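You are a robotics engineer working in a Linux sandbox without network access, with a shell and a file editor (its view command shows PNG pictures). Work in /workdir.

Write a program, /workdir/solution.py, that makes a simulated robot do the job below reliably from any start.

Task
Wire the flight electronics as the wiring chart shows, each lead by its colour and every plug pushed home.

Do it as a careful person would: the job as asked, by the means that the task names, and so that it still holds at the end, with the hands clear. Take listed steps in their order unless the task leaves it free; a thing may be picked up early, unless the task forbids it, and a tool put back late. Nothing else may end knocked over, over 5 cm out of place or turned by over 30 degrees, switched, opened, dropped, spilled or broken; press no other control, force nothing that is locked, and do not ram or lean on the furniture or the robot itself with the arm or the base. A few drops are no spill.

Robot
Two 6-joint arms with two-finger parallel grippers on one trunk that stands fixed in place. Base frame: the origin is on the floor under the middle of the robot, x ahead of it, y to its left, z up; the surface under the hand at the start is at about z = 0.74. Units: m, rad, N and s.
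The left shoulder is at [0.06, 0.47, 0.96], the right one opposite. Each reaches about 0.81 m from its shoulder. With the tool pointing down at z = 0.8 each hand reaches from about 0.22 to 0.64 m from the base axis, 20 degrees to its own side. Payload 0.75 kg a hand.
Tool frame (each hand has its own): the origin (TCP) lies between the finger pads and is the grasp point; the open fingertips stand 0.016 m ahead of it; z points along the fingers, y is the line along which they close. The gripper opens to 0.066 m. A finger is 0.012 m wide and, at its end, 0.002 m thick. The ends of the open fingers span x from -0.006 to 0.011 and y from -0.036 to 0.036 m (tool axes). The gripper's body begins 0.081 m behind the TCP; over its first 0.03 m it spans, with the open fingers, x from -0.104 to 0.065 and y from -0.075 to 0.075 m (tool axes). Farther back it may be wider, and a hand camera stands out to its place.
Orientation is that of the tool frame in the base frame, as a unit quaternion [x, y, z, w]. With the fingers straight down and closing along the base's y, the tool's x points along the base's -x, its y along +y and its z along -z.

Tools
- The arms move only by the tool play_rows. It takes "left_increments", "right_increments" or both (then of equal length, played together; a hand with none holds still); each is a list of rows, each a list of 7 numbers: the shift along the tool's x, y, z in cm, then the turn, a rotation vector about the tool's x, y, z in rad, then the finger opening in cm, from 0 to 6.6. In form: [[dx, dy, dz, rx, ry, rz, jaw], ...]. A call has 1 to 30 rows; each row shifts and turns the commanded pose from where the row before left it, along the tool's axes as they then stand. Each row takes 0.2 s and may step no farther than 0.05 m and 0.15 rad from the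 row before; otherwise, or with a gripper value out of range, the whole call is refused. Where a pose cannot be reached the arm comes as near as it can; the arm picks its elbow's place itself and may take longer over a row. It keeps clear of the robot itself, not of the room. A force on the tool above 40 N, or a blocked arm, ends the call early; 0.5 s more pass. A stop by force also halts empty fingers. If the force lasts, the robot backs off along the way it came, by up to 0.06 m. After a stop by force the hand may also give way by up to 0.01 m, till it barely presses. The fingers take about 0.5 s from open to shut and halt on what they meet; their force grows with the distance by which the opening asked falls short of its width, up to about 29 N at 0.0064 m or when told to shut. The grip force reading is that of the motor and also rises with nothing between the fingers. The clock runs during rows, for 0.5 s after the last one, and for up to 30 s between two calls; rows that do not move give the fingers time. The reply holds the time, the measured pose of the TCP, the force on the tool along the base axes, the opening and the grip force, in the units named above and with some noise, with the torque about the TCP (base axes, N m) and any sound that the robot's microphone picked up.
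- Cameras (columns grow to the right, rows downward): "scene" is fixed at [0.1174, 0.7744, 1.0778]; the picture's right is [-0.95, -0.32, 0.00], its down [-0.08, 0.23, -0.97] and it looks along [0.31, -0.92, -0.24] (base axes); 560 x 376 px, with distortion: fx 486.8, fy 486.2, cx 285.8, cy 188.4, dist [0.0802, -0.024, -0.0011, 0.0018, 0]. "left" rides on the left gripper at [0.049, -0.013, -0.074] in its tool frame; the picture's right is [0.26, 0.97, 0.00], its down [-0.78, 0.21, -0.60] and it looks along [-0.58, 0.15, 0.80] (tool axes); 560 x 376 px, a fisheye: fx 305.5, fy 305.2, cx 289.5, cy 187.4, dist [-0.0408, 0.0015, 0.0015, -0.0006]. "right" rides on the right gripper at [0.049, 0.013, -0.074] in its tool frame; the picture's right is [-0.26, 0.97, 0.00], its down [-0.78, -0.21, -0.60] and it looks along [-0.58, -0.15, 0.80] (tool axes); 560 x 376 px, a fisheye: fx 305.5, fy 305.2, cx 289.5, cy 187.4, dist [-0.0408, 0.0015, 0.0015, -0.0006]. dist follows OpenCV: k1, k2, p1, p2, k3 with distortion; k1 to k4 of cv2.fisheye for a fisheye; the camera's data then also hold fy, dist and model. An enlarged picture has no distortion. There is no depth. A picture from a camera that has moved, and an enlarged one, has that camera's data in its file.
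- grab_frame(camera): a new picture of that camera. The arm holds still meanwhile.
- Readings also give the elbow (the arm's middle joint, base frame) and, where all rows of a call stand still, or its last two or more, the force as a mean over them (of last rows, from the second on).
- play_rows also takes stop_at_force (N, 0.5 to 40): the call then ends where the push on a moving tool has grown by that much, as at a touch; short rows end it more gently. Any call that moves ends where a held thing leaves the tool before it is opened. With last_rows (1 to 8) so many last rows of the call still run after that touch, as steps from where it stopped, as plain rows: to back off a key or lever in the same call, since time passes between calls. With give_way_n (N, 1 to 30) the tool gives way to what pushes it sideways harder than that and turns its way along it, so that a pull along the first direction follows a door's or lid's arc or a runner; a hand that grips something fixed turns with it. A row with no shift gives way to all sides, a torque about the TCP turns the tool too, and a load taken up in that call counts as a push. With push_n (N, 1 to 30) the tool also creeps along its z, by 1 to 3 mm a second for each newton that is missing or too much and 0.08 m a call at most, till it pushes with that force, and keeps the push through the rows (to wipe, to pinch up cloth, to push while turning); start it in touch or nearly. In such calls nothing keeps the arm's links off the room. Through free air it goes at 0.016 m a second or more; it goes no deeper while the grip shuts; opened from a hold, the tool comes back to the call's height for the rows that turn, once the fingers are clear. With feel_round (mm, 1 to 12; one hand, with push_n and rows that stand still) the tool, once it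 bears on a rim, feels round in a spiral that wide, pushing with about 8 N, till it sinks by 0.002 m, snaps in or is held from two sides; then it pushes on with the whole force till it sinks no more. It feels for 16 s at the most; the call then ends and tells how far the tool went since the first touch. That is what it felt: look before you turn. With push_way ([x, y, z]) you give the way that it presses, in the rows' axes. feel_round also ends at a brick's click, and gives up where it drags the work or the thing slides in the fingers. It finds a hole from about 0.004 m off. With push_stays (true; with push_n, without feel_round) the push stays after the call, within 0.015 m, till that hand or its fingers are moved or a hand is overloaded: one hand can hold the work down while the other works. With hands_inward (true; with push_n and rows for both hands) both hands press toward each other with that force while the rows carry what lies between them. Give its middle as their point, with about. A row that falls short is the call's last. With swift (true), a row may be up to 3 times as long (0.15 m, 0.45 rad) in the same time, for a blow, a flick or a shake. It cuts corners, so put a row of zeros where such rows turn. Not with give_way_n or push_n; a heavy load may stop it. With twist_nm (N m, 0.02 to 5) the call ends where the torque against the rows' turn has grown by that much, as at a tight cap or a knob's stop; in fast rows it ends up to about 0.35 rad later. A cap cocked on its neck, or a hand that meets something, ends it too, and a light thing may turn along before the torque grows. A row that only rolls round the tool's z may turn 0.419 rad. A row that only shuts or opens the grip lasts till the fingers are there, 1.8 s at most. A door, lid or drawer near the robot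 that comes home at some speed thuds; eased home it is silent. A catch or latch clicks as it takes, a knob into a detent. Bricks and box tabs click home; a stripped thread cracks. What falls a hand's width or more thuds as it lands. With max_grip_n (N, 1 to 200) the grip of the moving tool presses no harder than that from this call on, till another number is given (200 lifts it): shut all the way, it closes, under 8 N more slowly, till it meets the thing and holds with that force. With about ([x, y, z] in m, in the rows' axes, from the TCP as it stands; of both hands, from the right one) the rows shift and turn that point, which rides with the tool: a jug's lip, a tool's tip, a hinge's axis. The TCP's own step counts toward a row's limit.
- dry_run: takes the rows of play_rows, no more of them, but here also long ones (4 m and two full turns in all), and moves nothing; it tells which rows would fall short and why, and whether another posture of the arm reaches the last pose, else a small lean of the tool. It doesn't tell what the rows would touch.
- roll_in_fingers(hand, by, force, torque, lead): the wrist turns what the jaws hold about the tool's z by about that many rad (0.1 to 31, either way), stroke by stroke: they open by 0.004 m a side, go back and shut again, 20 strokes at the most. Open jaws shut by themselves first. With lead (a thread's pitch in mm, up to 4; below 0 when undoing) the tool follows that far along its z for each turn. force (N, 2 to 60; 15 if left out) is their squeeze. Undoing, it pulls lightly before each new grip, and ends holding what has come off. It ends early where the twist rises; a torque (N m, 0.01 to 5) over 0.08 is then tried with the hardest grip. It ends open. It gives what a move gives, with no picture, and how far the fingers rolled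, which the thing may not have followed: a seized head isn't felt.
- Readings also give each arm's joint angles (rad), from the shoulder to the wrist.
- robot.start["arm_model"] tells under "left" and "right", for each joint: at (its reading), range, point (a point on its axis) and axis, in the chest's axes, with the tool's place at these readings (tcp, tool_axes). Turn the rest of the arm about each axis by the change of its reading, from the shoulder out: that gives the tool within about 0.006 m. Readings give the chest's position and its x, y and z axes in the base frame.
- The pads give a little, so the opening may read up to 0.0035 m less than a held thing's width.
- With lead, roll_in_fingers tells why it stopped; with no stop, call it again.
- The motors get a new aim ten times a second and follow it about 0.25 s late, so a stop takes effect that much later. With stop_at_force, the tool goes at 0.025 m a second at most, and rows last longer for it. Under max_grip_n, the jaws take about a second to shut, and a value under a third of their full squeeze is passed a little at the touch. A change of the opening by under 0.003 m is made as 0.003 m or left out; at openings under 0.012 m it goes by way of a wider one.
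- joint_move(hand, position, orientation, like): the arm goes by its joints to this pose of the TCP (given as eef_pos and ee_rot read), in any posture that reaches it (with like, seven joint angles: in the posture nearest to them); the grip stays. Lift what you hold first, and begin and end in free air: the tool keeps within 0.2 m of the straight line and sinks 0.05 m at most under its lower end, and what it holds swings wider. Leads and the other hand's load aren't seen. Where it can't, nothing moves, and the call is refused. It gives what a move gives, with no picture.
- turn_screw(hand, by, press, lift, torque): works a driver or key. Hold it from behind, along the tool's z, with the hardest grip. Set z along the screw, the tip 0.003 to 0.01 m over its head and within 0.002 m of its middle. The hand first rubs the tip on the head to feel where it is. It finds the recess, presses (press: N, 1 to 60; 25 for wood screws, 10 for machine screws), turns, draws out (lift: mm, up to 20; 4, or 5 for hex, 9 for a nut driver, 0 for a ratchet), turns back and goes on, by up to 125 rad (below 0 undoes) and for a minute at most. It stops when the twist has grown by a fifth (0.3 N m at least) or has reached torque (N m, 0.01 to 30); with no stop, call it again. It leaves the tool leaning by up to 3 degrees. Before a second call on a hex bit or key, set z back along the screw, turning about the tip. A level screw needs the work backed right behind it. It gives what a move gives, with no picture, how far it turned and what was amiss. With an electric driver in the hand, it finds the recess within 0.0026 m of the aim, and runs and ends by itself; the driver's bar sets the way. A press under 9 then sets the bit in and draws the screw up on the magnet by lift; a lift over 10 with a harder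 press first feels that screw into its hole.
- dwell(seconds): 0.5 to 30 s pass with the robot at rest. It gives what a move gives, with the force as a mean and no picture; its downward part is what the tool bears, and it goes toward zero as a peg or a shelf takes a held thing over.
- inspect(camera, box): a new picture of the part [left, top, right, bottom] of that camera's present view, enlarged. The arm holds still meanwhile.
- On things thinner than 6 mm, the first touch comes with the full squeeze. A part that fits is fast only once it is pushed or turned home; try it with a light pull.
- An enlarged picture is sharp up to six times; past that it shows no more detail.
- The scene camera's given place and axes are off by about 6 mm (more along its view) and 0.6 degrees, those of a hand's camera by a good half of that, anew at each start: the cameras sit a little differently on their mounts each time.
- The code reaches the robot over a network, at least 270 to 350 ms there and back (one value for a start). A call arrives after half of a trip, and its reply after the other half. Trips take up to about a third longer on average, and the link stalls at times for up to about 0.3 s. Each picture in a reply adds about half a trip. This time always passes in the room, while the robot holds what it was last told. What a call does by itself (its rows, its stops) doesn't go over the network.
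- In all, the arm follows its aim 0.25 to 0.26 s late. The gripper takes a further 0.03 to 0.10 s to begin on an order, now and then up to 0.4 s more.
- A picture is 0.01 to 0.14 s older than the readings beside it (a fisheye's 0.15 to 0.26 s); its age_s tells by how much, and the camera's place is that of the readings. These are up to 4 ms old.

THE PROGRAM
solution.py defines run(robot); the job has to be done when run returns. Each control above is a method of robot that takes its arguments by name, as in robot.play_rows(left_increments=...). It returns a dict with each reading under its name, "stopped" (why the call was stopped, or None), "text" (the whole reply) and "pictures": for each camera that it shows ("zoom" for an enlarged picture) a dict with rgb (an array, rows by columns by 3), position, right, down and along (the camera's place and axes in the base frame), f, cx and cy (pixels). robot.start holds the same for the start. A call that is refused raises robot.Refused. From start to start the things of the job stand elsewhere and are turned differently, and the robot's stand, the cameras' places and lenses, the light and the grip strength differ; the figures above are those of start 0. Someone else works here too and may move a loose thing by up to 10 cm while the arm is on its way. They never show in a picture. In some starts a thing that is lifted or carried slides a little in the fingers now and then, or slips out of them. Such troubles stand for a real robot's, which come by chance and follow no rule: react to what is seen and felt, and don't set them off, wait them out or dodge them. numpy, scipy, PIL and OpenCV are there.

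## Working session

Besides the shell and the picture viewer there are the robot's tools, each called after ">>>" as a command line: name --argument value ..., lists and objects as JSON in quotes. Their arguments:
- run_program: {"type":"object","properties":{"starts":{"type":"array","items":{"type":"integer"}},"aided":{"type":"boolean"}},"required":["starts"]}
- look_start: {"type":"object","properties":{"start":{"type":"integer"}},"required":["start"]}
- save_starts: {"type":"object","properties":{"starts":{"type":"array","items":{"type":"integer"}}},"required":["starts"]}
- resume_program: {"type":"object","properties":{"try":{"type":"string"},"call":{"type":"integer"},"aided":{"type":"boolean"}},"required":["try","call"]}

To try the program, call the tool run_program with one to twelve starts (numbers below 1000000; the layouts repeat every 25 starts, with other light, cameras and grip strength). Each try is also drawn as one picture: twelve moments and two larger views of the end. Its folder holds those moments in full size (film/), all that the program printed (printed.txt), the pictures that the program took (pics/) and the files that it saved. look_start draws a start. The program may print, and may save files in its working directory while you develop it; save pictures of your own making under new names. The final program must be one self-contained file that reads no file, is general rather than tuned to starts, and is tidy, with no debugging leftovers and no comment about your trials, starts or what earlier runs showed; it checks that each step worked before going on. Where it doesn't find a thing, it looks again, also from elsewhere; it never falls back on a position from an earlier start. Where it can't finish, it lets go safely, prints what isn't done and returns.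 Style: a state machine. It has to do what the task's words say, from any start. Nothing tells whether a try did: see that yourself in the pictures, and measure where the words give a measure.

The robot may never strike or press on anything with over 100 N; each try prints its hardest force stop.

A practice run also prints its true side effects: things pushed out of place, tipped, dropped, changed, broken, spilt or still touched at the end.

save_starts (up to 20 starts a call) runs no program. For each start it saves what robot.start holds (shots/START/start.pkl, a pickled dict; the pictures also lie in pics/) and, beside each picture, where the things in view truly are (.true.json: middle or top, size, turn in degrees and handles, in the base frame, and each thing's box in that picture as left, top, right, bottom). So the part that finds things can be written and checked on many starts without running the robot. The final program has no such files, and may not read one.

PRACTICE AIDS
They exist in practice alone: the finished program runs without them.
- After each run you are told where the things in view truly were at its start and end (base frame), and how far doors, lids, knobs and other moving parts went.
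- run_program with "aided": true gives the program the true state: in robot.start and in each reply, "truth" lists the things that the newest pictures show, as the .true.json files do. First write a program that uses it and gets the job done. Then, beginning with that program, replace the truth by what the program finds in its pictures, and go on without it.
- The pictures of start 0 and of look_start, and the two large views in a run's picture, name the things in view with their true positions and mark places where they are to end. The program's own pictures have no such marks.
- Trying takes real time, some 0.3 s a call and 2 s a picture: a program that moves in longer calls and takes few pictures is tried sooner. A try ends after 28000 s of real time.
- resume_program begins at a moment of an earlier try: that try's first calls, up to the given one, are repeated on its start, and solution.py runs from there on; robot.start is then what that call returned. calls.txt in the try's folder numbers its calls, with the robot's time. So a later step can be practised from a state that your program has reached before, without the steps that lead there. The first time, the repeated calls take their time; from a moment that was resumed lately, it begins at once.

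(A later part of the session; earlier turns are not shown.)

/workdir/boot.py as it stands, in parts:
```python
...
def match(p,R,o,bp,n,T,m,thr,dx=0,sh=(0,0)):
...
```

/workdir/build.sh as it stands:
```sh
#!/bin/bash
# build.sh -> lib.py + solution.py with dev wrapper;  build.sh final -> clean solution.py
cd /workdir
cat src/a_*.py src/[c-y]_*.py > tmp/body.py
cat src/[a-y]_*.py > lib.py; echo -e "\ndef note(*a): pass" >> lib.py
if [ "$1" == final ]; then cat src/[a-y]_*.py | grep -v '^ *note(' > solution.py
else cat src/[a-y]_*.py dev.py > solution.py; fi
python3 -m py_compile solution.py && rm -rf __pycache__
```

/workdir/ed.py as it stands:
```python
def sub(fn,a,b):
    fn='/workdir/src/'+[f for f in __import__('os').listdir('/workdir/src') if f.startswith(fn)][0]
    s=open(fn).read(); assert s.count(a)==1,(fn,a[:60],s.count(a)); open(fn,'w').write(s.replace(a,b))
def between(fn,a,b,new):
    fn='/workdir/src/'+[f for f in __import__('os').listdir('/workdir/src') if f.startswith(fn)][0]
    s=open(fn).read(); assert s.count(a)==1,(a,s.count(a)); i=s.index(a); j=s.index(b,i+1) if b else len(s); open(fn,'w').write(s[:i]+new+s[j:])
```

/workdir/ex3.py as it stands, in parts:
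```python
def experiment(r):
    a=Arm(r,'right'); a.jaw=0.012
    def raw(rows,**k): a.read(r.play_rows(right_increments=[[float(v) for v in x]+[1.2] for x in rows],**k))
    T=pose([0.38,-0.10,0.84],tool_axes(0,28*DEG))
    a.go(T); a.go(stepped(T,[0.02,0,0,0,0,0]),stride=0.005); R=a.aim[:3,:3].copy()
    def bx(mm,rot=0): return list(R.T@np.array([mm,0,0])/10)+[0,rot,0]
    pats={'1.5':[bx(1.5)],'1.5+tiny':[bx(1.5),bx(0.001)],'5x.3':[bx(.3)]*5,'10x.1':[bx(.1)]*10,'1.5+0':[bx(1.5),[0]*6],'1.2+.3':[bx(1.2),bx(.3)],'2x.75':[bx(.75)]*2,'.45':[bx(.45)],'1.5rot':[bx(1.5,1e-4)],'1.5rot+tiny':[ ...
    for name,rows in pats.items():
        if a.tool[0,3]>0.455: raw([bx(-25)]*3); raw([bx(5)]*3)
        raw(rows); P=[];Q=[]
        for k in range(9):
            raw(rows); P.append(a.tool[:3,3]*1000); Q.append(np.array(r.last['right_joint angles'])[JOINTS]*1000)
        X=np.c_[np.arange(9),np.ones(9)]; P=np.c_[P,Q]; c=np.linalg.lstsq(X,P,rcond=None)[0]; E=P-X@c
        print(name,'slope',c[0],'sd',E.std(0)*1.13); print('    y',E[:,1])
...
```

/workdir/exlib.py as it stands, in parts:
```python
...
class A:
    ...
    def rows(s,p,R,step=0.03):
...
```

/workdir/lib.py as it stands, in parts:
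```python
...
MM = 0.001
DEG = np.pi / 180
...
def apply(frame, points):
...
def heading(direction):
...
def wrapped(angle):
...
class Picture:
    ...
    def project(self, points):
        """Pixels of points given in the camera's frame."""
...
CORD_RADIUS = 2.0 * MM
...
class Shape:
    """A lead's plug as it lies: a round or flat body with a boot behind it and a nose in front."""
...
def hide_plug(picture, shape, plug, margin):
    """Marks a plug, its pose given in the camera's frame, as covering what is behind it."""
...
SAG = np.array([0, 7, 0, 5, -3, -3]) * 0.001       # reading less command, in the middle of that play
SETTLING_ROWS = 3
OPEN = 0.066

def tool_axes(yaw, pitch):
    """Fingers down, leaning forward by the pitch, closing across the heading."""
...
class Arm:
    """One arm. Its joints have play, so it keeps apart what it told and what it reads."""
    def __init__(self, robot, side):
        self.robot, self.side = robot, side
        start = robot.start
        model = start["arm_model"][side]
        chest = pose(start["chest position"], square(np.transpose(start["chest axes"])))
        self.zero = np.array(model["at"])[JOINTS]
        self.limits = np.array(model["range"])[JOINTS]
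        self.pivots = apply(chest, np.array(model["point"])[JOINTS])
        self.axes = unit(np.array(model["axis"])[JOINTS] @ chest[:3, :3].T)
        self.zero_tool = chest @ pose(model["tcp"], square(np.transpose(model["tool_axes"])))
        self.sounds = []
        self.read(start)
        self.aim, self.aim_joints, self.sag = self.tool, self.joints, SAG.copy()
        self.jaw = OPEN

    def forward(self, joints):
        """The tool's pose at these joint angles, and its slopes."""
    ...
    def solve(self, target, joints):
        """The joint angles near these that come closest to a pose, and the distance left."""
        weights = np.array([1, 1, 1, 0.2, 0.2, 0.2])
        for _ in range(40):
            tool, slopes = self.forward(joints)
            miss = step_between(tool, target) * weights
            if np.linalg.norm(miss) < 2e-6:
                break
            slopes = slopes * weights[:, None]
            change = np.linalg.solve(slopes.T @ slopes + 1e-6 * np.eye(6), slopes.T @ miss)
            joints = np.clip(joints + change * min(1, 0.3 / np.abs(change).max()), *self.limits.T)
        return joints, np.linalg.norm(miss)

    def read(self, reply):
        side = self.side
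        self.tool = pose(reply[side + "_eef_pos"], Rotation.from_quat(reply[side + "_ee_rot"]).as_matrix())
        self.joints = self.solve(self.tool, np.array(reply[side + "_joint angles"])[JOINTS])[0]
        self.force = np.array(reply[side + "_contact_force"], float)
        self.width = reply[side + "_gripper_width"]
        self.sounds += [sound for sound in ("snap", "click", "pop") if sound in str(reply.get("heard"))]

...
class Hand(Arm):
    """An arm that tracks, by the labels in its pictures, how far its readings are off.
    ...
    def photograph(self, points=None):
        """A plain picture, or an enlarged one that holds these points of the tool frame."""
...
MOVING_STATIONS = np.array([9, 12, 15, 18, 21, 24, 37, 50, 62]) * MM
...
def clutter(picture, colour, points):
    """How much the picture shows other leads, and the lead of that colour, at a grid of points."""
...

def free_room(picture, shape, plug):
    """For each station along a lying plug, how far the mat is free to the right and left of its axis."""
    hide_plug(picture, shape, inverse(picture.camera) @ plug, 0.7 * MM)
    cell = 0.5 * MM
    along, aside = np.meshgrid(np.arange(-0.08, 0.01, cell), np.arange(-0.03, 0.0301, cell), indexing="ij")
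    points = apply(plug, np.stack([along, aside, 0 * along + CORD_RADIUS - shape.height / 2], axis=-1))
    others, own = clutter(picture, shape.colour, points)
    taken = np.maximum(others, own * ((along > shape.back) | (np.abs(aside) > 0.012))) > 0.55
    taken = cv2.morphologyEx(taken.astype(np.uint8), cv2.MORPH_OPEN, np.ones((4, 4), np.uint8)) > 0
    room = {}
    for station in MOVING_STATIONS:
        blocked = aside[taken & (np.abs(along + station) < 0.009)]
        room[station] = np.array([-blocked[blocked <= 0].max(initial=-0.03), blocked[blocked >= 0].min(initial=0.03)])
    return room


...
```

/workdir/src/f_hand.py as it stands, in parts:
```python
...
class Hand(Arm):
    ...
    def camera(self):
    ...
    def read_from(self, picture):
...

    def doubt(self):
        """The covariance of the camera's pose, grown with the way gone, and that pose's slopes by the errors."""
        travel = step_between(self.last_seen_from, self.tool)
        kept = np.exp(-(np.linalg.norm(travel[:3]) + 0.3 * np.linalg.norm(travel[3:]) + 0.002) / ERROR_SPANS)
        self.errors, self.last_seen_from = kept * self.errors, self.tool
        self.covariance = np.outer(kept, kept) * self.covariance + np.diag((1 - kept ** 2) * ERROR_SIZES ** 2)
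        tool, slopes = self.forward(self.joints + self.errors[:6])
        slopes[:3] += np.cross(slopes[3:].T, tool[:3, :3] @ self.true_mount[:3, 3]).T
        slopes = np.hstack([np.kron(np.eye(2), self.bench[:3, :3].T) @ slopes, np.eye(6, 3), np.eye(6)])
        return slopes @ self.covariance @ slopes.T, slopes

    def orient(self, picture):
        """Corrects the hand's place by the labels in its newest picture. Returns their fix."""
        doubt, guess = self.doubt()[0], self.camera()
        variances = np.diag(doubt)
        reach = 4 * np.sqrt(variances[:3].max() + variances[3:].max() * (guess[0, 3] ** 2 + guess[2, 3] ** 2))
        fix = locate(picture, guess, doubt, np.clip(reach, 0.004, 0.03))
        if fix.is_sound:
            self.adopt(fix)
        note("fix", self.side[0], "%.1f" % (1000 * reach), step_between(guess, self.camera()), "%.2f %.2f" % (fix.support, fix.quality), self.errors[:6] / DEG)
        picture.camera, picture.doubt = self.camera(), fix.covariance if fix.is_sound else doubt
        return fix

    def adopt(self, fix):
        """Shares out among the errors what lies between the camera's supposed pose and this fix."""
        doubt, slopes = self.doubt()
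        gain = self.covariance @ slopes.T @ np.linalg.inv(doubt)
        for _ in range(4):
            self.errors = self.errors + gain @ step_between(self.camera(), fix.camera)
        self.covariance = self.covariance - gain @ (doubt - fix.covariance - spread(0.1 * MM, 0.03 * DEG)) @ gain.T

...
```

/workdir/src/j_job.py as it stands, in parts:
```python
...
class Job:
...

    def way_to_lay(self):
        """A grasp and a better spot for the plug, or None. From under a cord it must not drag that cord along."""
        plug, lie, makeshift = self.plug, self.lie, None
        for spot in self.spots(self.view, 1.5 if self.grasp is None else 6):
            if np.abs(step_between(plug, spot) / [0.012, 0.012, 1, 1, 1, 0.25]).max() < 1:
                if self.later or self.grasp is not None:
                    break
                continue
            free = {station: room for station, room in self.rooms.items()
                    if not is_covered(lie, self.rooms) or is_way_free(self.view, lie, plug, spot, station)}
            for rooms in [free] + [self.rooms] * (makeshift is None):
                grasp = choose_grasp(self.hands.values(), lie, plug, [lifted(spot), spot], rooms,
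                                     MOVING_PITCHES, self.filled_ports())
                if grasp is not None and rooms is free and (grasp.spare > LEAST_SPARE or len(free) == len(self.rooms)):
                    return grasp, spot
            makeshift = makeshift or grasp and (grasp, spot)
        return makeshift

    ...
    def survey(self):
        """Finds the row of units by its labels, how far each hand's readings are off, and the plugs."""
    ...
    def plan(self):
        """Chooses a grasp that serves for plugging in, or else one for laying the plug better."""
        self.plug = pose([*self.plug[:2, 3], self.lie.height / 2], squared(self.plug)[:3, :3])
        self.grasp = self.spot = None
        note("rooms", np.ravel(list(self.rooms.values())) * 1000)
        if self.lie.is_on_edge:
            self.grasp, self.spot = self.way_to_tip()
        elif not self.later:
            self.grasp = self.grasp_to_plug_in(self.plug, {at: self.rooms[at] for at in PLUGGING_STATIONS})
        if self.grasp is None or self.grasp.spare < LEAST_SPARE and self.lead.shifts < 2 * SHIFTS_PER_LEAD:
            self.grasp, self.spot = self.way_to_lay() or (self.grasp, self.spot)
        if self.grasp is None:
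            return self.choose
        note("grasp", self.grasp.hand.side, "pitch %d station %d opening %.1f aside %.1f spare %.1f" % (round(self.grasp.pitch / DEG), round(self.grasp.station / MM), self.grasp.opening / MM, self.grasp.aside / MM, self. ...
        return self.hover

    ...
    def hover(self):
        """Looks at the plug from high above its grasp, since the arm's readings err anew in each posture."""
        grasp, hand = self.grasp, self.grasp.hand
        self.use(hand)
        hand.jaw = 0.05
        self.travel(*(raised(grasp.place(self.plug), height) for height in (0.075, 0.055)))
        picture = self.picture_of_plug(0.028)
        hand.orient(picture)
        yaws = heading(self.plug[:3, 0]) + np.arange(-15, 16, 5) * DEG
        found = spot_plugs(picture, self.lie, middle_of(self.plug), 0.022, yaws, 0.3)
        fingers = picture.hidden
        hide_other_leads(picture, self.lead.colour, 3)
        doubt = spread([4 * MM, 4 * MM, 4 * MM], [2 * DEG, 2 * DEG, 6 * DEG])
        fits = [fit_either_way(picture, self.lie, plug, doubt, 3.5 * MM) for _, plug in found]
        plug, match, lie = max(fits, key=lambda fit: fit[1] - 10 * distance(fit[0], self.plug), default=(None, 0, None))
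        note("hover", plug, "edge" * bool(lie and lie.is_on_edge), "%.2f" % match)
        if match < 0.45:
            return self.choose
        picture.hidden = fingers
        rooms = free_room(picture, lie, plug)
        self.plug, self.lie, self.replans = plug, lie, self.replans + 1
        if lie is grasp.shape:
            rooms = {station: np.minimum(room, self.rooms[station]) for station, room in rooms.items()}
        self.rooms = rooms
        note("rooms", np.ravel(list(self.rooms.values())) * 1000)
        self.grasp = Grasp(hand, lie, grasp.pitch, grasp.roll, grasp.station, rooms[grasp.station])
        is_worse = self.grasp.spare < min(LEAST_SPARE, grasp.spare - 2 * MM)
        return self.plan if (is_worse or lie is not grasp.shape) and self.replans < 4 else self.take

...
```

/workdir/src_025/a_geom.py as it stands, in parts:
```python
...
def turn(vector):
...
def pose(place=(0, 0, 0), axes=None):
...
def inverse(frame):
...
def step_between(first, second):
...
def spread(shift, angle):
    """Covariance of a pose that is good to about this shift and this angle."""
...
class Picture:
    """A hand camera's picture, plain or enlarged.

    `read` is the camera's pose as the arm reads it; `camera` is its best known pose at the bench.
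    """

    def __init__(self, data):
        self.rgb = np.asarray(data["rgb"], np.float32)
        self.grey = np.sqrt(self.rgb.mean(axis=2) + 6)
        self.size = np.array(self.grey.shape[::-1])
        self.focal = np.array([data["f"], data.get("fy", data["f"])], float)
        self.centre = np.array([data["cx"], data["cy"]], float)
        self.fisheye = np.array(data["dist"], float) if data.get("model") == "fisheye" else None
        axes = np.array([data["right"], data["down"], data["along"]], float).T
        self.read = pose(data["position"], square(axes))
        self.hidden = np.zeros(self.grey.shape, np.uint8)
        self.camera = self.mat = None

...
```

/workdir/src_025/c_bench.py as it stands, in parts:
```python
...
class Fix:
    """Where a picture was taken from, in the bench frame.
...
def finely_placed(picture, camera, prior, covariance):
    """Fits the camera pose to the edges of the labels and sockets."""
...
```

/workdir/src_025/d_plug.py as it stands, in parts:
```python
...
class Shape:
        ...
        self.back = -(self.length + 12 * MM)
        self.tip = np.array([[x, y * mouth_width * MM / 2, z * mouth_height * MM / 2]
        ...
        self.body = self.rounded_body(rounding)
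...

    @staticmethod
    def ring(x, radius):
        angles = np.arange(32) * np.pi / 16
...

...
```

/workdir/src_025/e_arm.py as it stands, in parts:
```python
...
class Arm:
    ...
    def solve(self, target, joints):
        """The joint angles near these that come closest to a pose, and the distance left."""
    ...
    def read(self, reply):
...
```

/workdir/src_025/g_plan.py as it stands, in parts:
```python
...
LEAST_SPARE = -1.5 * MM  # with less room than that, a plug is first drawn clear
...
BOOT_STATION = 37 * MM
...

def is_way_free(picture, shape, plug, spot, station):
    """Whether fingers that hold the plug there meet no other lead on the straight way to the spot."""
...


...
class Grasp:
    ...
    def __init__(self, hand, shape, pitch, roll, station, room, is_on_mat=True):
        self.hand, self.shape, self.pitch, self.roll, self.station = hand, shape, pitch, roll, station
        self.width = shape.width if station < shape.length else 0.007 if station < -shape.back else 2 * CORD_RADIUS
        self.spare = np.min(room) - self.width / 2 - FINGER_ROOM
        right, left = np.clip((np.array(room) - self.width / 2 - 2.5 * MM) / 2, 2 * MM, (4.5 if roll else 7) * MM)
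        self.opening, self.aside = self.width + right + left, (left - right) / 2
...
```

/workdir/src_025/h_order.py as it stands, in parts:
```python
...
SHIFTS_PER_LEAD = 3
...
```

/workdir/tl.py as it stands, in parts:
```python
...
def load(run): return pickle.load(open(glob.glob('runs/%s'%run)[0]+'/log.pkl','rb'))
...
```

```bash
cd /workdir && python3 - <<'EOF'
from ed import *
sub('a','self.camera = self.mat = None','self.camera = self.doubt = self.mat = None')
sub('a','''`camera` is its best known pose at the bench.
''','''`camera` is its best known pose at the bench, and `doubt`
    the covariance of that.
''')
sub('f','def doubt(self):','def grow_doubt(self):')
sub('f','''"""The covariance of the camera's pose, grown with the way gone, and that pose's slopes by the errors."""''','''"""Allows for the way gone. Returns the covariance of the camera's pose and its slopes by the errors."""''')
sub('f','self.doubt()[0]','self.grow_doubt()[0]')
sub('f','slopes = self.doubt()','slopes = self.grow_doubt()')
EOF
./build.sh; cat > t_err4.py <<'EOF'
import pickle,glob,re,sys
import numpy as np, mkjob
from multiprocessing import Pool
np.set_printoptions(suppress=True,precision=1,linewidth=200)
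def one(d):
    name=d.split('/')[1]
    nb=[int(l.split()[0]) for l in open(d+'/trace.txt') if re.match(r'\d+ bench',l)][0]
    s,L=pickle.load(open(d+'/log.pkl','rb'))
    import lib as G
    class Stop(Exception): pass
    class R:
        Refused=KeyError; start=s; i=0
        def __getattr__(r,name):
            def f(**k):
                if r.i>=nb: raise Stop()
                r.i+=1; return L[r.i-1][2]
            return f
    job=G.Job(R()); job.survey()
    hands={k[0]:h for k,h in job.hands.items()}
    res=[];fixres=[];side=None
    for l in open(d+'/trace.txt'):
        m=re.match(r'(\d+) bench \[(.*)\]',l)
        if m: v=np.array(m[2].split(),float); bench=G.pose(v[:3]/1000,G.turn(v[3:]*G.DEG))
        m=re.match(r'(\d+) fix (.) (\S+) \[(.*)\] (\S+) (\S+)',l)
        if m and int(m[1])>nb:
            n=int(m[1]); o=L[n-1][2]
            if not o.get('pictures'): continue
            h=hands[m[2]]; h.read(L[n-1][3]); p=G.Picture(list(o['pictures'].values())[0]); h.read_from(p)
            e=np.array(m[4].split(),float)/[1e3,1e3,1e3,57,57,57]; sup,q=float(m[5]),float(m[6])
            rd=G.inverse(bench)@p.read; old=G.pose(rd[:3,3]+e[:3],rd[:3,:3]@G.turn(e[3:]))
            doubt=h.grow_doubt()[0]; good=sup>0.6 and q>0.6
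            if good:
                inn=G.step_between(h.camera(),old); fixres.append(np.r_[inn,inn@np.linalg.solve(doubt,inn)])
                fx=G.finely_placed(p,old,h.camera(),doubt) if False else G.Fix(old,G.spread(0.0006/sup,0.2*G.DEG/sup),sup,q)
                h.adopt(fx)
            new=h.camera()
        m=re.match(r'(\d+) (found|hover) \[(.*)\]\s+(edge )?(\S+)',l)
        if m and float(m[5])>0.8:
            v=np.array(m[3].split(),float); P=G.pose(v[:3]/1000,G.turn(v[3:]*G.DEG)); Pn=new@G.inverse(old)@P
            if m[2]=='found': f=(P,Pn,good)
            elif f[2]: res.append((name,int(m[1]),np.linalg.norm((P-f[0])[:3,3])*1000,np.linalg.norm((Pn-f[1])[:3,3])*1000))
        elif m and m[2]=='found': f=(None,None,False)
    return res,fixres
ds=[d for d in sorted(glob.glob('runs/02[235]_*')) if d[-11:]!='023_start16']
with Pool(4) as p: out=p.map(one,ds)
res=[r for o in out for r in o[0]]; fr=np.array([r for o in out for r in o[1]])
a=np.array([r[2:] for r in res]); print(len(a),'old/new pct 50 90 99',np.percentile(a,[50,90,99],axis=0).T)
print('worst new',[(r[0][4:],r[1],round(r[2]),round(r[3])) for r in sorted(res,key=lambda r:-r[3])[:8]])
print('innov rms',np.sqrt((fr[:,:6]**2).mean(0))*[1e3,1e3,1e3,57,57,57],'max',np.abs(fr[:,:6]).max(0)*[1e3,1e3,1e3,57,57,57],'chi2 pct',np.percentile(fr[:,6],[50,90,99,100]))
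EOF
nproc; time python3 t_err4.py
```

```text
2
237 old/new pct 50 90 99 [[ 4.6 12.8 23.7]
 [ 2.8  5.6 10.3]]
worst new [('start16', 52, 23, 58), ('start19', 142, 13, 13), ('start19', 153, 11, 10), ('start19', 120, 12, 10), ('start17', 323, 10, 10), ('start14', 345, 9, 9), ('start20', 361, 11, 9), ('start8', 328, 13, 8)]
innov rms [1.1 1.2 1.1 0.2 0.4 0.3] max [4.9 6.9 6.8 1.3 2.3 2. ] chi2 pct [  0.7   3.5  11.1 326.4]
real	2m1.945s
user	3m44.956s
sys	0m3.506s
```

```bash
cd /workdir && grep -E "^[0-9]+ (fix l|found|hover|survey)" runs/025_start16/trace.txt | awk '$1<=100' | cut -c1-100
```

```text
7 survey right 4.84 0.97 [51.2 13.9 -76.6 -25.6 -33.3 100.8]
10 survey right 2.15 0.98 [51.1 13.9 -76.8 -25.6 -33.3 100.8]
13 survey left 4.76 0.98 [43.5 -11.6 -69.1 -31.2 -23.9 72.4]
16 survey left 1.86 0.93 [43.5 -11.6 -69.1 -31.2 -23.9 72.4]
16 fix l 6.8 [3.5 2.0 0.1 6.3 1.3 -5.1] 4.76 0.98
16 fix l 29.1 [3.2 3.4 3.1 5.9 1.5 -7.2] 1.85 0.92
19 fix l 23.3 [3.6 6.0 -1.7 6.1 0.6 -5.9] 3.26 0.82
19 found [-65.8 58.2 3.1 0.0 -0.2 -28.0]  0.99
21 fix l 19.6 [3.5 5.2 -0.9 6.1 0.8 -6.0] 0.00 0.00
21 hover [-75.4 49.7 2.4 0.9 3.4 -31.7]  0.94
27 fix l 20.1 [3.5 4.8 -0.4 6.1 0.9 -6.0] 0.16 0.18
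29 fix l 18.4 [4.6 13.5 -4.3 6.8 4.2 -5.7] 0.24 1.00
31 fix l 13.8 [5.3 12.7 -5.0 6.1 4.7 -5.9] 0.61 0.97
35 fix l 10.2 [5.3 12.7 -5.4 6.0 4.7 -5.9] 0.50 0.93
48 fix l 14.2 [4.7 11.2 -6.6 5.2 4.5 -5.7] 1.00 1.00
50 fix l 23.4 [4.4 7.9 -1.6 4.9 1.0 -8.0] 1.92 0.96
50 found [-36.7 224.7 2.3 1.0 0.0 2.4]  0.95
52 fix l 21.2 [4.3 7.9 -1.8 5.2 1.6 -7.3] 0.06 0.07
52 hover [-26.0 245.0 5.3 -4.3 0.4 -4.8]  0.98
62 fix l 20.6 [4.3 7.9 -1.9 5.4 1.9 -7.0] 0.18 0.25
64 fix l 18.7 [4.3 7.9 -1.9 5.5 1.9 -7.0] 0.17 0.26
66 fix l 18.7 [4.3 7.9 -1.9 5.5 1.9 -6.9] 0.15 0.33
68 fix l 18.7 [4.3 7.9 -1.9 5.5 1.9 -6.9] 0.18 0.37
75 survey right 4.87 0.97 [51.2 13.9 -76.6 -25.6 -33.3 100.8]
78 survey right 2.10 0.98 [51.1 13.9 -76.5 -25.6 -33.3 100.8]
81 survey left 4.58 0.96 [43.5 -11.6 -69.1 -31.2 -23.9 72.4]
84 survey left 1.90 0.95 [43.5 -11.6 -69.1 -31.2 -23.9 72.4]
84 fix l 6.9 [3.7 2.1 0.2 6.4 1.3 -5.1] 4.59 0.96
84 fix l 29.1 [3.2 3.2 3.0 5.8 1.5 -7.2] 1.91 0.95
87 fix l 24.1 [3.2 4.2 -1.5 6.1 1.2 -6.2] 3.21 0.79
87 found [-94.2 72.6 8.1 -32.5 -7.8 8.8]  0.99
89 fix l 24.5 [3.2 3.8 -0.6 6.1 1.2 -6.2] 0.16 0.30
89 hover [-73.6 44.0 10.2 4.7 0.7 5.3]  0.46
94 fix l 27.1 [2.0 4.9 -2.5 5.2 1.2 -6.7] 2.04 0.87
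94 found [-39.2 108.5 3.1 0.0 -0.2 -31.7]  1.00
96 fix l 17.9 [2.4 4.4 -1.6 5.4 1.3 -6.5] 0.09 0.38
96 hover [-47.4 107.3 3.1 1.3 3.8 -34.2]  0.91
```

```bash
cd /workdir && grep -E "^(50|87) lying" runs/025_start16/trace.txt | cut -c1-200; sed -i 's/fixres.append(np.r_\[inn,inn@np.linalg.solve(doubt,inn)\])/fixres.append(np.r_[inn,inn@np.linalg.solve(doubt,inn)]); fixres[-1][6]>20 and print(name,n,sup,q,inn*[1e3,1e3,1e3,57,57,57],round(fixres[-1][6]))/' t_err4.py; sed -i "s/^ds=.*/ds=[d for d in sorted(glob.glob('runs\/'+sys.argv[1])) if d[-11:]!='023_start16']/; s/Pool(4)/Pool(2)/" t_err4.py; python3 t_err4.py '02[235]_*' | head -20; python3 showlog.py 025_start16 3 400 50 52 62
```

```text
50 lying {'green': [(-60, 120, -30)], 'blue': [(-53, 279, 0), (-51, 224, 0)], 'red': [(-162, -98, 30), (-141, -169, 20)], 'yellow': [(-66, -64, 0), (-69, -118, 10)], 'orange': [(-122, -376, 30), (-98,
87 lying {'green': [(-52, 116, -30)], 'blue': [(-44, 195, 20), (-107, 71, 10)], 'red': [(-156, -95, 30), (-144, -170, 20)], 'yellow': [(-66, -63, 0), (-68, -117, 10)], 'orange': [(-122, -375, 30), (-9
023_start11 491 2.75 0.7 [-2.6 -2.1 -5.   0.6 -1.5  0.5] 23
025_start16 84 2.11 0.98 [ 0.9  2.1  0.5  1.3  0.3 -0.2] 138
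025_start16 84 1.91 0.95 [-0.5  1.1  2.8 -0.9 -0.8  1.8] 326
025_start19 291 2.08 0.61 [-3.6 -0.  -6.8  0.1 -2.3 -0.1] 21
237 old/new pct 50 90 99 [[ 4.6 12.8 23.7]
 [ 2.8  5.6 10.3]]
worst new [('start16', 52, 23, 58), ('start19', 142, 13, 13), ('start19', 153, 11, 10), ('start19', 120, 12, 10), ('start17', 323, 10, 10), ('start14', 345, 9, 9), ('start20', 361, 11, 9), ('start8', 328, 13, 8)]
innov rms [1.1 1.2 1.1 0.2 0.4 0.3] max [4.9 6.9 6.8 1.3 2.3 2. ] chi2 pct [  0.7   3.5  11.1 326.4]
```

View /workdir/tmp/a.png

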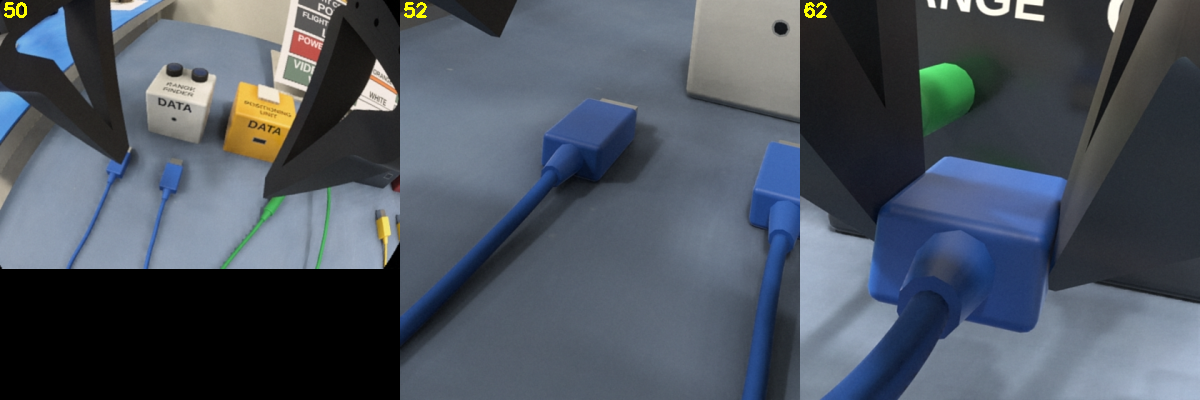

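```bash
cd /workdir; python3 showlog.py 025_start19 3 400 208 210 186
```

```text
(no output)
```

View /workdir/tmp/a.png

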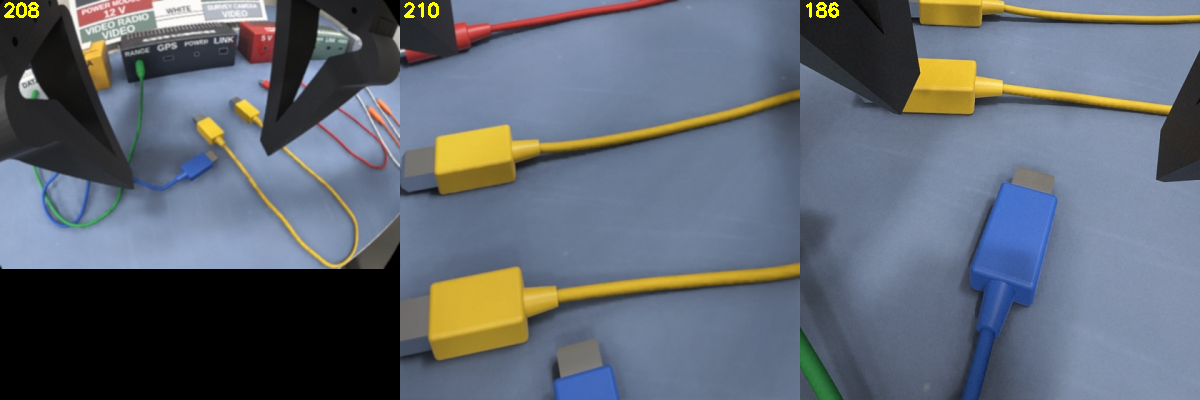

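```bash
cd /workdir && cat > t_h19.py <<'EOF'
import pickle,numpy as np
from lib import *
np.set_printoptions(suppress=True,precision=2,linewidth=200)
s,L=pickle.load(open('runs/025_start19/log.pkl','rb'))
v=[l for l in open('runs/025_start19/trace.txt') if ' bench ' in l][0]; print(v)
v=np.array(v[v.index('[')+1:v.index(']')].split(),float); bench=pose(v[:3]/1000,turn(v[3:]*DEG))
for n in (207,208,209,210):
    name,k,o,last=L[n-1]
    print(n,name,k.get('box'),len(k.get('right_increments',[])),np.array(last['right_joint angles']),np.array(last['right_eef_pos'])*1000,last['right_contact_force'])
    for c,p in (o.get('pictures') or {}).items():
        P=Picture(p); cam=inverse(bench)@P.read
        print('  cam',cam[:3,3]*1000,'along',cam[:3,2],'plug px',P.project(apply(inverse(cam),np.array([[-.1596,.0134,.005],[-.170,.040,.005]]))).ravel(),P.size,p.get('age_s'))
print(np.array(s['arm_model']['right']['range']).T)
EOF
python3 t_h19.py
```

```text
16 bench [557.6 -66.3 739.1 0.0 -0.0 0.3]

207 play_rows None 18 [ 1.04  0.69  0.    1.22 -0.07  1.21  1.1 ] [337.5 -23.  856.3] [9.4, 15.7, -1.5]
208 grab_frame None 0 [ 1.04  0.69  0.    1.22 -0.07  1.21  1.1 ] [337.5 -23.  856.3] [9.4, 15.7, -1.5]
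  cam [-272.99   59.63  187.8 ] along [ 0.62 -0.18 -0.76] plug px [270.4  151.74 302.04 130.03] [560 376] 0.196
209 play_rows None 21 [ 1.05  1.11  0.    0.27 -0.32  2.02  2.15] [377.2 -32.4 914.9] [-1.9, -3.4, 0.0]
210 inspect [219, 0, 358, 138] 0 [ 1.05  1.11  0.    0.27 -0.32  2.02  2.15] [377.2 -32.4 914.9] [-1.9, -3.4, 0.0]
  cam [-192.94  107.81  225.6 ] along [ 0.14 -0.84 -0.52] plug px [ 312.73   40.8   276.79 -129.52] [560 560] 0.202
[[-3.05 -1.82  0.    0.03 -3.05 -1.83 -3.05]
 [ 3.05  1.22  0.    3.11  3.05  2.2   3.05]]
```

```bash
cd /workdir && python3 - <<'EOF'
from ed import *
between('e','        weights = np.array([1, 1, 1, 0.2, 0.2, 0.2])','    def read(self','''        weights, (low, high) = np.array([1, 1, 1, 0.2, 0.2, 0.2]), self.limits.T
        for _ in range(60):
            tool, slopes = self.forward(joints)
            miss = step_between(tool, target) * weights
            slopes = slopes * weights[:, None]
            pull = slopes.T @ miss
            slopes[:, (joints <= low) & (pull < 0) | (joints >= high) & (pull > 0)] = 0
            change = np.linalg.solve(slopes.T @ slopes + (1e-6 + 0.1 * np.linalg.norm(miss)) * np.eye(6), slopes.T @ miss)
            if np.abs(change).max() < 1e-5:
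                break
            joints = np.clip(joints + change * min(1, 0.3 / np.abs(change).max()), low, high)
        return joints, np.linalg.norm(miss)

''')
sub('e','''        self.pivots = apply(''','''        self.limits[2, 0] = LEAST_BEND
        self.pivots = apply(''')
sub('e','''SETTLING_ROWS = 3
''','''LEAST_BEND = 0.13                                  # rad, of the elbow
SETTLING_ROWS = 3
''')
EOF
./build.sh; cat > t_ik.py <<'EOF'
import pickle,numpy as np,time,importlib.util
import lib as N
src=''.join(open(f).read() for f in sorted(__import__('glob').glob('src_025/[a-e]_*.py'))); O={}; exec(src,O)
np.set_printoptions(suppress=True,precision=2,linewidth=200)
s,L=pickle.load(open('runs/025_start19/log.pkl','rb'))
class R: start=s
an,ao=N.Arm(R,'right'),O['Arm'](R,'right')
rng=np.random.default_rng(0); rows=[]; tn=to=0
for i in range(400):
    T=N.pose([rng.uniform(.3,.55),rng.uniform(-.6,.1),rng.uniform(.75,.86)],N.tool_axes(rng.normal()*.7,rng.uniform(-10,45)*N.DEG))
    f=N.heading(T[:3,3]-an.pivots[0]); w=an.zero[0]+N.wrapped(f-N.heading(an.zero_tool[:3,3]-an.pivots[0]))*an.axes[0,2]
    q=np.array([w,.4,1.3,0,1.2,an.zero[5]+w-an.zero[0]])
    t=time.time(); qn,mn=an.solve(T,q); tn+=time.time()-t; t=time.time(); qo,mo=ao.solve(T,q); to+=time.time()-t
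    rows.append((mo,mn,np.abs(qn-qo).max(),qo[2],qo[4]))
r=np.array(rows); ok=r[:,0]<1e-5
print(tn,to,ok.sum(),'new miss where old ok',np.sort(r[ok,1])[-4:]*1000,'dq',np.sort(r[ok,2])[-6:])
print('old/new miss where old fails',np.percentile(r[~ok,:2]*1000,[25,50,90,100],axis=0).T)
print(r[ok][np.argsort(-r[ok,1])[:4]])
EOF
python3 t_ik.py
```

```text
0.7746121883392334 0.817371129989624 355 new miss where old ok [0.   0.   0.   1.91] dq [3.14 3.14 3.14 3.14 3.14 3.14]
old/new miss where old fails [[ 50.97  87.06 152.32 209.63]
 [ 12.65  29.31  63.6  118.4 ]]
[[0.   0.   0.4  2.08 0.04]
 [0.   0.   0.   1.59 1.02]
 [0.   0.   0.   1.56 1.17]
 [0.   0.   0.   1.27 1.22]]
```

```bash
cd /workdir && cat >> t_ik.py <<'EOF'
print((r[ok,2]>0.1).sum())
EOF
sed -i 's/    rows.append((mo,mn/    if mo<1e-5 and np.abs(qn-qo).max()>.1: print(qo,qn)\n    rows.append((mo,mn/' t_ik.py && python3 t_ik.py | head -14
```

```text
[-0.18  0.28  2.39  2.1   0.11 -2.26] [-0.18  0.28  2.39 -1.04 -0.11  0.89]
[ 0.6   0.36  2.36  2.3   0.37 -2.67] [ 0.6   0.36  2.36 -0.84 -0.37  0.48]
[-0.03  0.39  2.46  2.24  0.41 -2.75] [-0.03  0.39  2.46 -0.9  -0.41  0.4 ]
[-0.08  0.43  2.42  2.58  0.34 -2.87] [-0.08  0.43  2.42 -0.56 -0.34  0.27]
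[ 0.1   0.22  2.41  2.76  0.28 -2.88] [ 0.1   0.22  2.41 -0.38 -0.28  0.26]
[ 0.21 -0.03  2.69 -2.53  0.18  2.68] [ 0.21 -0.03  2.69  0.61 -0.18 -0.46]
[ 0.38  0.36  2.08  1.22  0.04 -1.27] [ 0.39  0.36  2.07  0.83  0.04 -0.87]
[ 0.15  0.35  2.37 -1.98  0.12  2.19] [ 0.15  0.35  2.37  1.16 -0.12 -0.95]
[ 0.23  0.14  2.82 -2.    0.62  2.89] [ 0.23  0.14  2.82  1.14 -0.62 -0.25]
[-0.12  0.2   2.41 -2.12  0.32  2.45] [-0.12  0.2   2.41  1.02 -0.32 -0.69]
[ 0.23  0.17  2.59  1.77  0.41 -2.44] [ 0.23  0.17  2.59 -1.37 -0.41  0.7 ]
[ 0.33  0.42  2.47 -2.6   0.53  2.95] [ 0.33  0.42  2.47  0.54 -0.53 -0.19]
0.8019075393676758 0.8469083309173584 355 new miss where old ok [0.   0.   0.   1.91] dq [3.14 3.14 3.14 3.14 3.14 3.14]
old/new miss where old fails [[ 50.97  87.06 152.32 209.63]
```

```bash
cd /workdir; cat > t_coll.py <<'EOF'
import pickle,glob,re,sys
import numpy as np
from multiprocessing import Pool
import lib as G
def one(d):
    name=d.split('/')[1]
    s,L=pickle.load(open(d+'/log.pkl','rb'))
    class R:
        Refused=KeyError; start=s; i=0
        def __getattr__(r,name):
            def f(**k):
                r.i+=1; return L[r.i-1][2]
            return f
    r=R(); hands={k[0]:G.Hand(r,k) for k in('right','left')}
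    out=[]; nb=0
    for l in open(d+'/trace.txt'):
        m=re.match(r'(\d+) survey (\w)\w+ \S+ \S+ \[(.*)\]',l)
        if m: hands[m[2]].true_mount=G.pose(np.array(m[3].split(),float)[:3]/1000,hands[m[2]].mount[:3,:3])
        m=re.match(r'(\d+) bench \[(.*)\]',l)
        if m: v=np.array(m[2].split(),float); bench=G.pose(v[:3]/1000,G.turn(v[3:]*G.DEG))
        m=re.match(r'(\d+) ===== (\w+)',l)
        if m: colour=m[2]
        m=re.match(r'(\d+) fix (.) (\S+) \[(.*?)\] (\S+) (\S+)',l)
        if m: fx=m
        m=re.match(r'(\d+) (found|hover) \[(.*)\]\s+(edge )?(\S+)',l)
        if m and float(m[5])>0.45:
            n=int(m[1]); h=hands[fx[2]]; h.read(L[n-1][3]); r.i=n-1
            p=h.photograph(None if m[2]=='found' else [[0,0,0.016],[0,0.01,0.016]])
            e=np.array(fx[4].split(),float)/[1e3,1e3,1e3,57,57,57]
            rd=G.inverse(bench)@p.read; p.camera=G.pose(rd[:3,3]+e[:3],rd[:3,:3]@G.turn(e[3:]))
            v=np.array(m[3].split(),float); P=G.pose(v[:3]/1000,G.turn(v[3:]*G.DEG))
            p.rgb=p.rgb.astype(np.uint8); p.grey=None
            out.append((name,n,m[2],colour,bool(m[4]),P,p))
    return out
if __name__=='__main__':
    with Pool(2) as p: out=p.map(one,sorted(glob.glob('runs/02[2345]_*')))
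    out=[x for o in out for x in o]; print(len(out)); pickle.dump(out,open('tmp/lying.pkl','wb'))
EOF
time python3 t_coll.py; ls -la tmp/lying.pkl
```

```text
740
-rw-r--r-- 1 agent agent 780096450 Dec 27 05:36 tmp/lying.pkl
real	0m7.344s
user	0m9.780s
sys	0m3.495s
```

```bash
cd /workdir && python3 - <<'EOF'
from ed import *
between('g','def free_room(picture','def is_covered','''def free_room(picture, shape, plug):
    """For each station along a lying plug, how far it is free to the right and left of its axis."""
    def solid(mask):
        return cv2.morphologyEx(mask.astype(np.uint8), cv2.MORPH_OPEN, np.ones((4, 4), np.uint8)) > 0

    cell = 0.5 * MM
    along, aside = np.meshgrid(np.arange(-0.08, 0.01, cell), np.arange(-0.03, 0.0301, cell), indexing="ij")
    is_body = along > -shape.length
    top = np.where(is_body, shape.height / 2, 3 * MM) + CORD_RADIUS
    others, own = clutter(picture, shape.colour, apply(plug, np.stack([along, aside, top], axis=-1)))
    is_plug = (along < -2 * MM) & (along > shape.back) & (np.abs(aside) < np.where(is_body, shape.width / 2, 3 * MM))
    count, patches = cv2.connectedComponents(solid(others - own > 0.6).astype(np.uint8))
    across = [k for k in range(1, count) if min((patches[part] == k).sum() for part in (is_plug, ~is_plug)) > 50]
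    hide_plug(picture, shape, inverse(picture.camera) @ plug, 0.7 * MM)
    points = apply(plug, np.stack([along, aside, 0 * along + CORD_RADIUS - shape.height / 2], axis=-1))
    others, own = clutter(picture, shape.colour, points)
    taken = solid(np.maximum(others, own * ((along > shape.back) | (np.abs(aside) > 0.012))) > 0.55)
    taken |= np.isin(patches, across) & is_plug
    room = {}
    for station in MOVING_STATIONS:
        blocked = aside[taken & (np.abs(along + station) < 0.009)]
        room[station] = np.array([-blocked[blocked <= 0].max(initial=-0.03), blocked[blocked >= 0].min(initial=0.03)])
    return room


''')
EOF
./build.sh; cat > t_cov.py <<'EOF'
import pickle,numpy as np,copy,cv2,glob
import lib as G
src=''.join(open(f).read() for f in sorted(glob.glob('src_025/[a-g]_*.py'))); O={'note':lambda *a:0}; exec(src,O)
D=pickle.load(open('tmp/lying.pkl','rb')); tiles=[]; cnt=0
for name,n,kind,colour,edge,P,p in D:
    p.rgb=p.rgb.astype(np.float32); h=p.hidden.copy(); sh=G.Shape(colour,edge)
    ro=O['free_room'](p,sh,P); p.hidden=h.copy(); rn=G.free_room(p,sh,P)
    if any((ro[k]!=rn[k]).any() for k in ro):
        cnt+=1
        c=p.project(G.apply(G.inverse(p.camera)@P,np.array([[-0.022,0,0],[-0.022,0.04,0]]))); r=np.linalg.norm(c[1]-c[0])
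        M=np.array([[-70/r,0,70+70/r*c[0,0]],[0,-70/r,70+70/r*c[0,1]]]); t=cv2.warpAffine(p.rgb.astype(np.uint8),M,(140,140))
        cv2.putText(t,'%s %d'%(name[1:3]+'/'+name[9:],n),(2,10),0,.38,(255,255,0),1)
        cv2.putText(t,''.join('X' if min(rn[k])<sh.width/2 else '.' for k in rn),(2,134),0,.45,(0,0,0),2)
        tiles.append(t)
    p.rgb=None
print(cnt)
while len(tiles)%10: tiles.append(np.zeros((140,140,3),np.uint8))
cv2.imwrite('tmp/a.png',np.vstack([np.hstack(tiles[i:i+10]) for i in range(0,len(tiles),10)])[:,:,::-1])
EOF
python3 t_cov.py
```

```text
56
```

View /workdir/tmp/a.png

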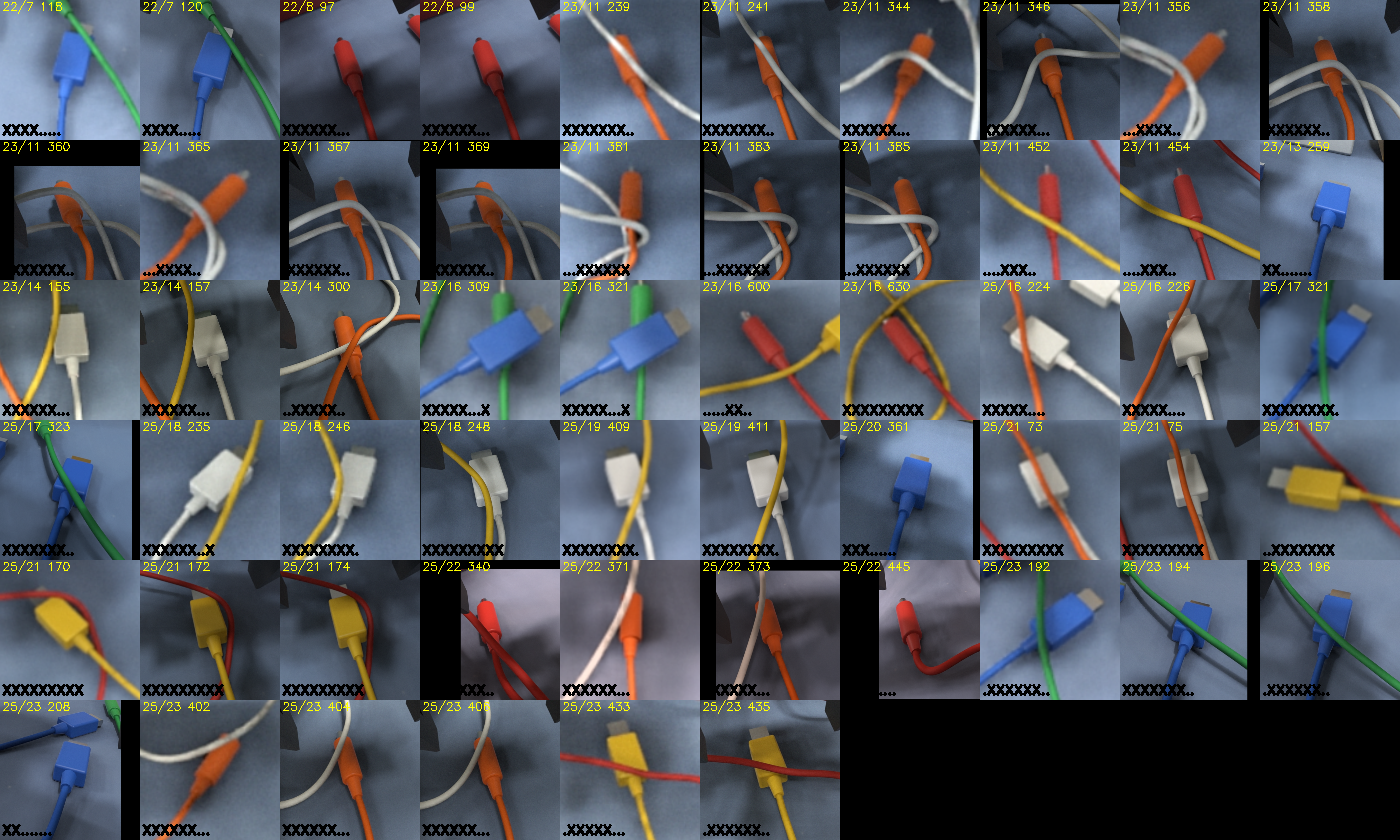

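```bash
cd /workdir && python3 - <<'EOF'
from ed import *
between('g','def free_room(picture','def is_way_free','''def free_room(picture, shape, plug):
    """For each station along a lying plug, how far it is free to the right and left of its axis, and above.

    The room above counts as less than the plug's half width where a cord lies on it.
    """
    def solid(mask):
        return cv2.morphologyEx(mask.astype(np.uint8), cv2.MORPH_OPEN, np.ones((4, 4), np.uint8))

    cell = 0.5 * MM
    along, aside = np.meshgrid(np.arange(-0.08, 0.01, cell), np.arange(-0.03, 0.0301, cell), indexing="ij")
    top, half = (0.35 * np.where(along > -shape.length, size, 6 * MM) for size in (shape.height, shape.width))
    others, own = clutter(picture, shape.colour, apply(plug, np.stack([along, aside, top], axis=-1)))
    is_plug = (along < -2 * MM) & (along > shape.back) & (np.abs(aside) < half)
    count, patches = cv2.connectedComponents(solid(others - own > 0.6))
    across = [k for k in range(1, count) if min((patches[part] == k).sum() for part in (is_plug, ~is_plug)) > 40]
    crossed = along[np.isin(patches, across) & is_plug]
    hide_plug(picture, shape, inverse(picture.camera) @ plug, 0.7 * MM)
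    points = apply(plug, np.stack([along, aside, 0 * along + CORD_RADIUS - shape.height / 2], axis=-1))
    others, own = clutter(picture, shape.colour, points)
    taken = solid(np.maximum(others, own * ((along > shape.back) | (np.abs(aside) > 0.012))) > 0.55) > 0
    rooms = {}
    for station in MOVING_STATIONS:
        blocked = aside[taken & (np.abs(along + station) < 0.009)]
        above = shape.width_at(station) / 2 - cell if np.any(np.abs(crossed + station) < 0.009) else 0.03
        rooms[station] = np.array([-blocked[blocked <= 0].max(initial=-0.03),
                                   blocked[blocked >= 0].min(initial=0.03), above])
    return rooms


def is_covered(shape, rooms, up_to=BOOT_STATION):
    """Whether a cord seems to lie across the plug, between its nose and this station."""
    return any(min(room) < shape.width / 2 for station, room in rooms.items() if station <= up_to)


''')
sub('g','''self.width = shape.width if station < shape.length else 0.007 if station < -shape.back else 2 * CORD_RADIUS''','self.width = shape.width_at(station)')
sub('g','(np.array(room) - self.width','(np.array(room[:2]) - self.width')
sub('d','''    @staticmethod
    def ring''','''    def width_at(self, station):
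        """The width so far behind the shoulder."""
        return self.width if station < self.length else 7 * MM if station < -self.back else 2 * CORD_RADIUS

    @staticmethod
    def ring''')
sub('j','''        if self.grasp is None or self.grasp.spare < LEAST_SPARE and self.lead.shifts < 2 * SHIFTS_PER_LEAD:
''','''        if self.grasp is None or self.is_hemmed_in() and self.lead.shifts < 2 * SHIFTS_PER_LEAD:
''')
sub('j','''    def way_to_lay(self):''','''    def is_hemmed_in(self):
        """Whether the fingers would pinch a cord, or the plug would take one along to its socket."""
        is_hooked = self.spot is None and is_covered(self.lie, self.rooms, self.grasp.station)
        return is_hooked or self.grasp.spare < LEAST_SPARE

    def way_to_lay(self):''')
sub('j','''        is_worse = self.grasp.spare < min(LEAST_SPARE, grasp.spare - 2 * MM)
''','''        is_worse = self.is_hemmed_in() and (not was_hemmed_in or self.grasp.spare < grasp.spare - 2 * MM)
''')
sub('j','''        rooms = free_room(picture, lie, plug)
''','''        rooms, was_hemmed_in = free_room(picture, lie, plug), self.is_hemmed_in()
''')
EOF
./build.sh; sed -i 's/if any((ro\[k\]!=rn\[k\]).any() for k in ro):/if any(rn[k][2]<0.03 for k in ro) or G.is_covered(sh,rn,0.018):/; s/'"'X' if min(rn\[k\])<sh.width\/2 else '.'/'A' if rn[k][2]<.03 else 'x' if min(rn[k])<sh.width_at(k)\/2+.003 else '.'/" t_cov.py; python3 t_cov.py
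```

```text
41
```

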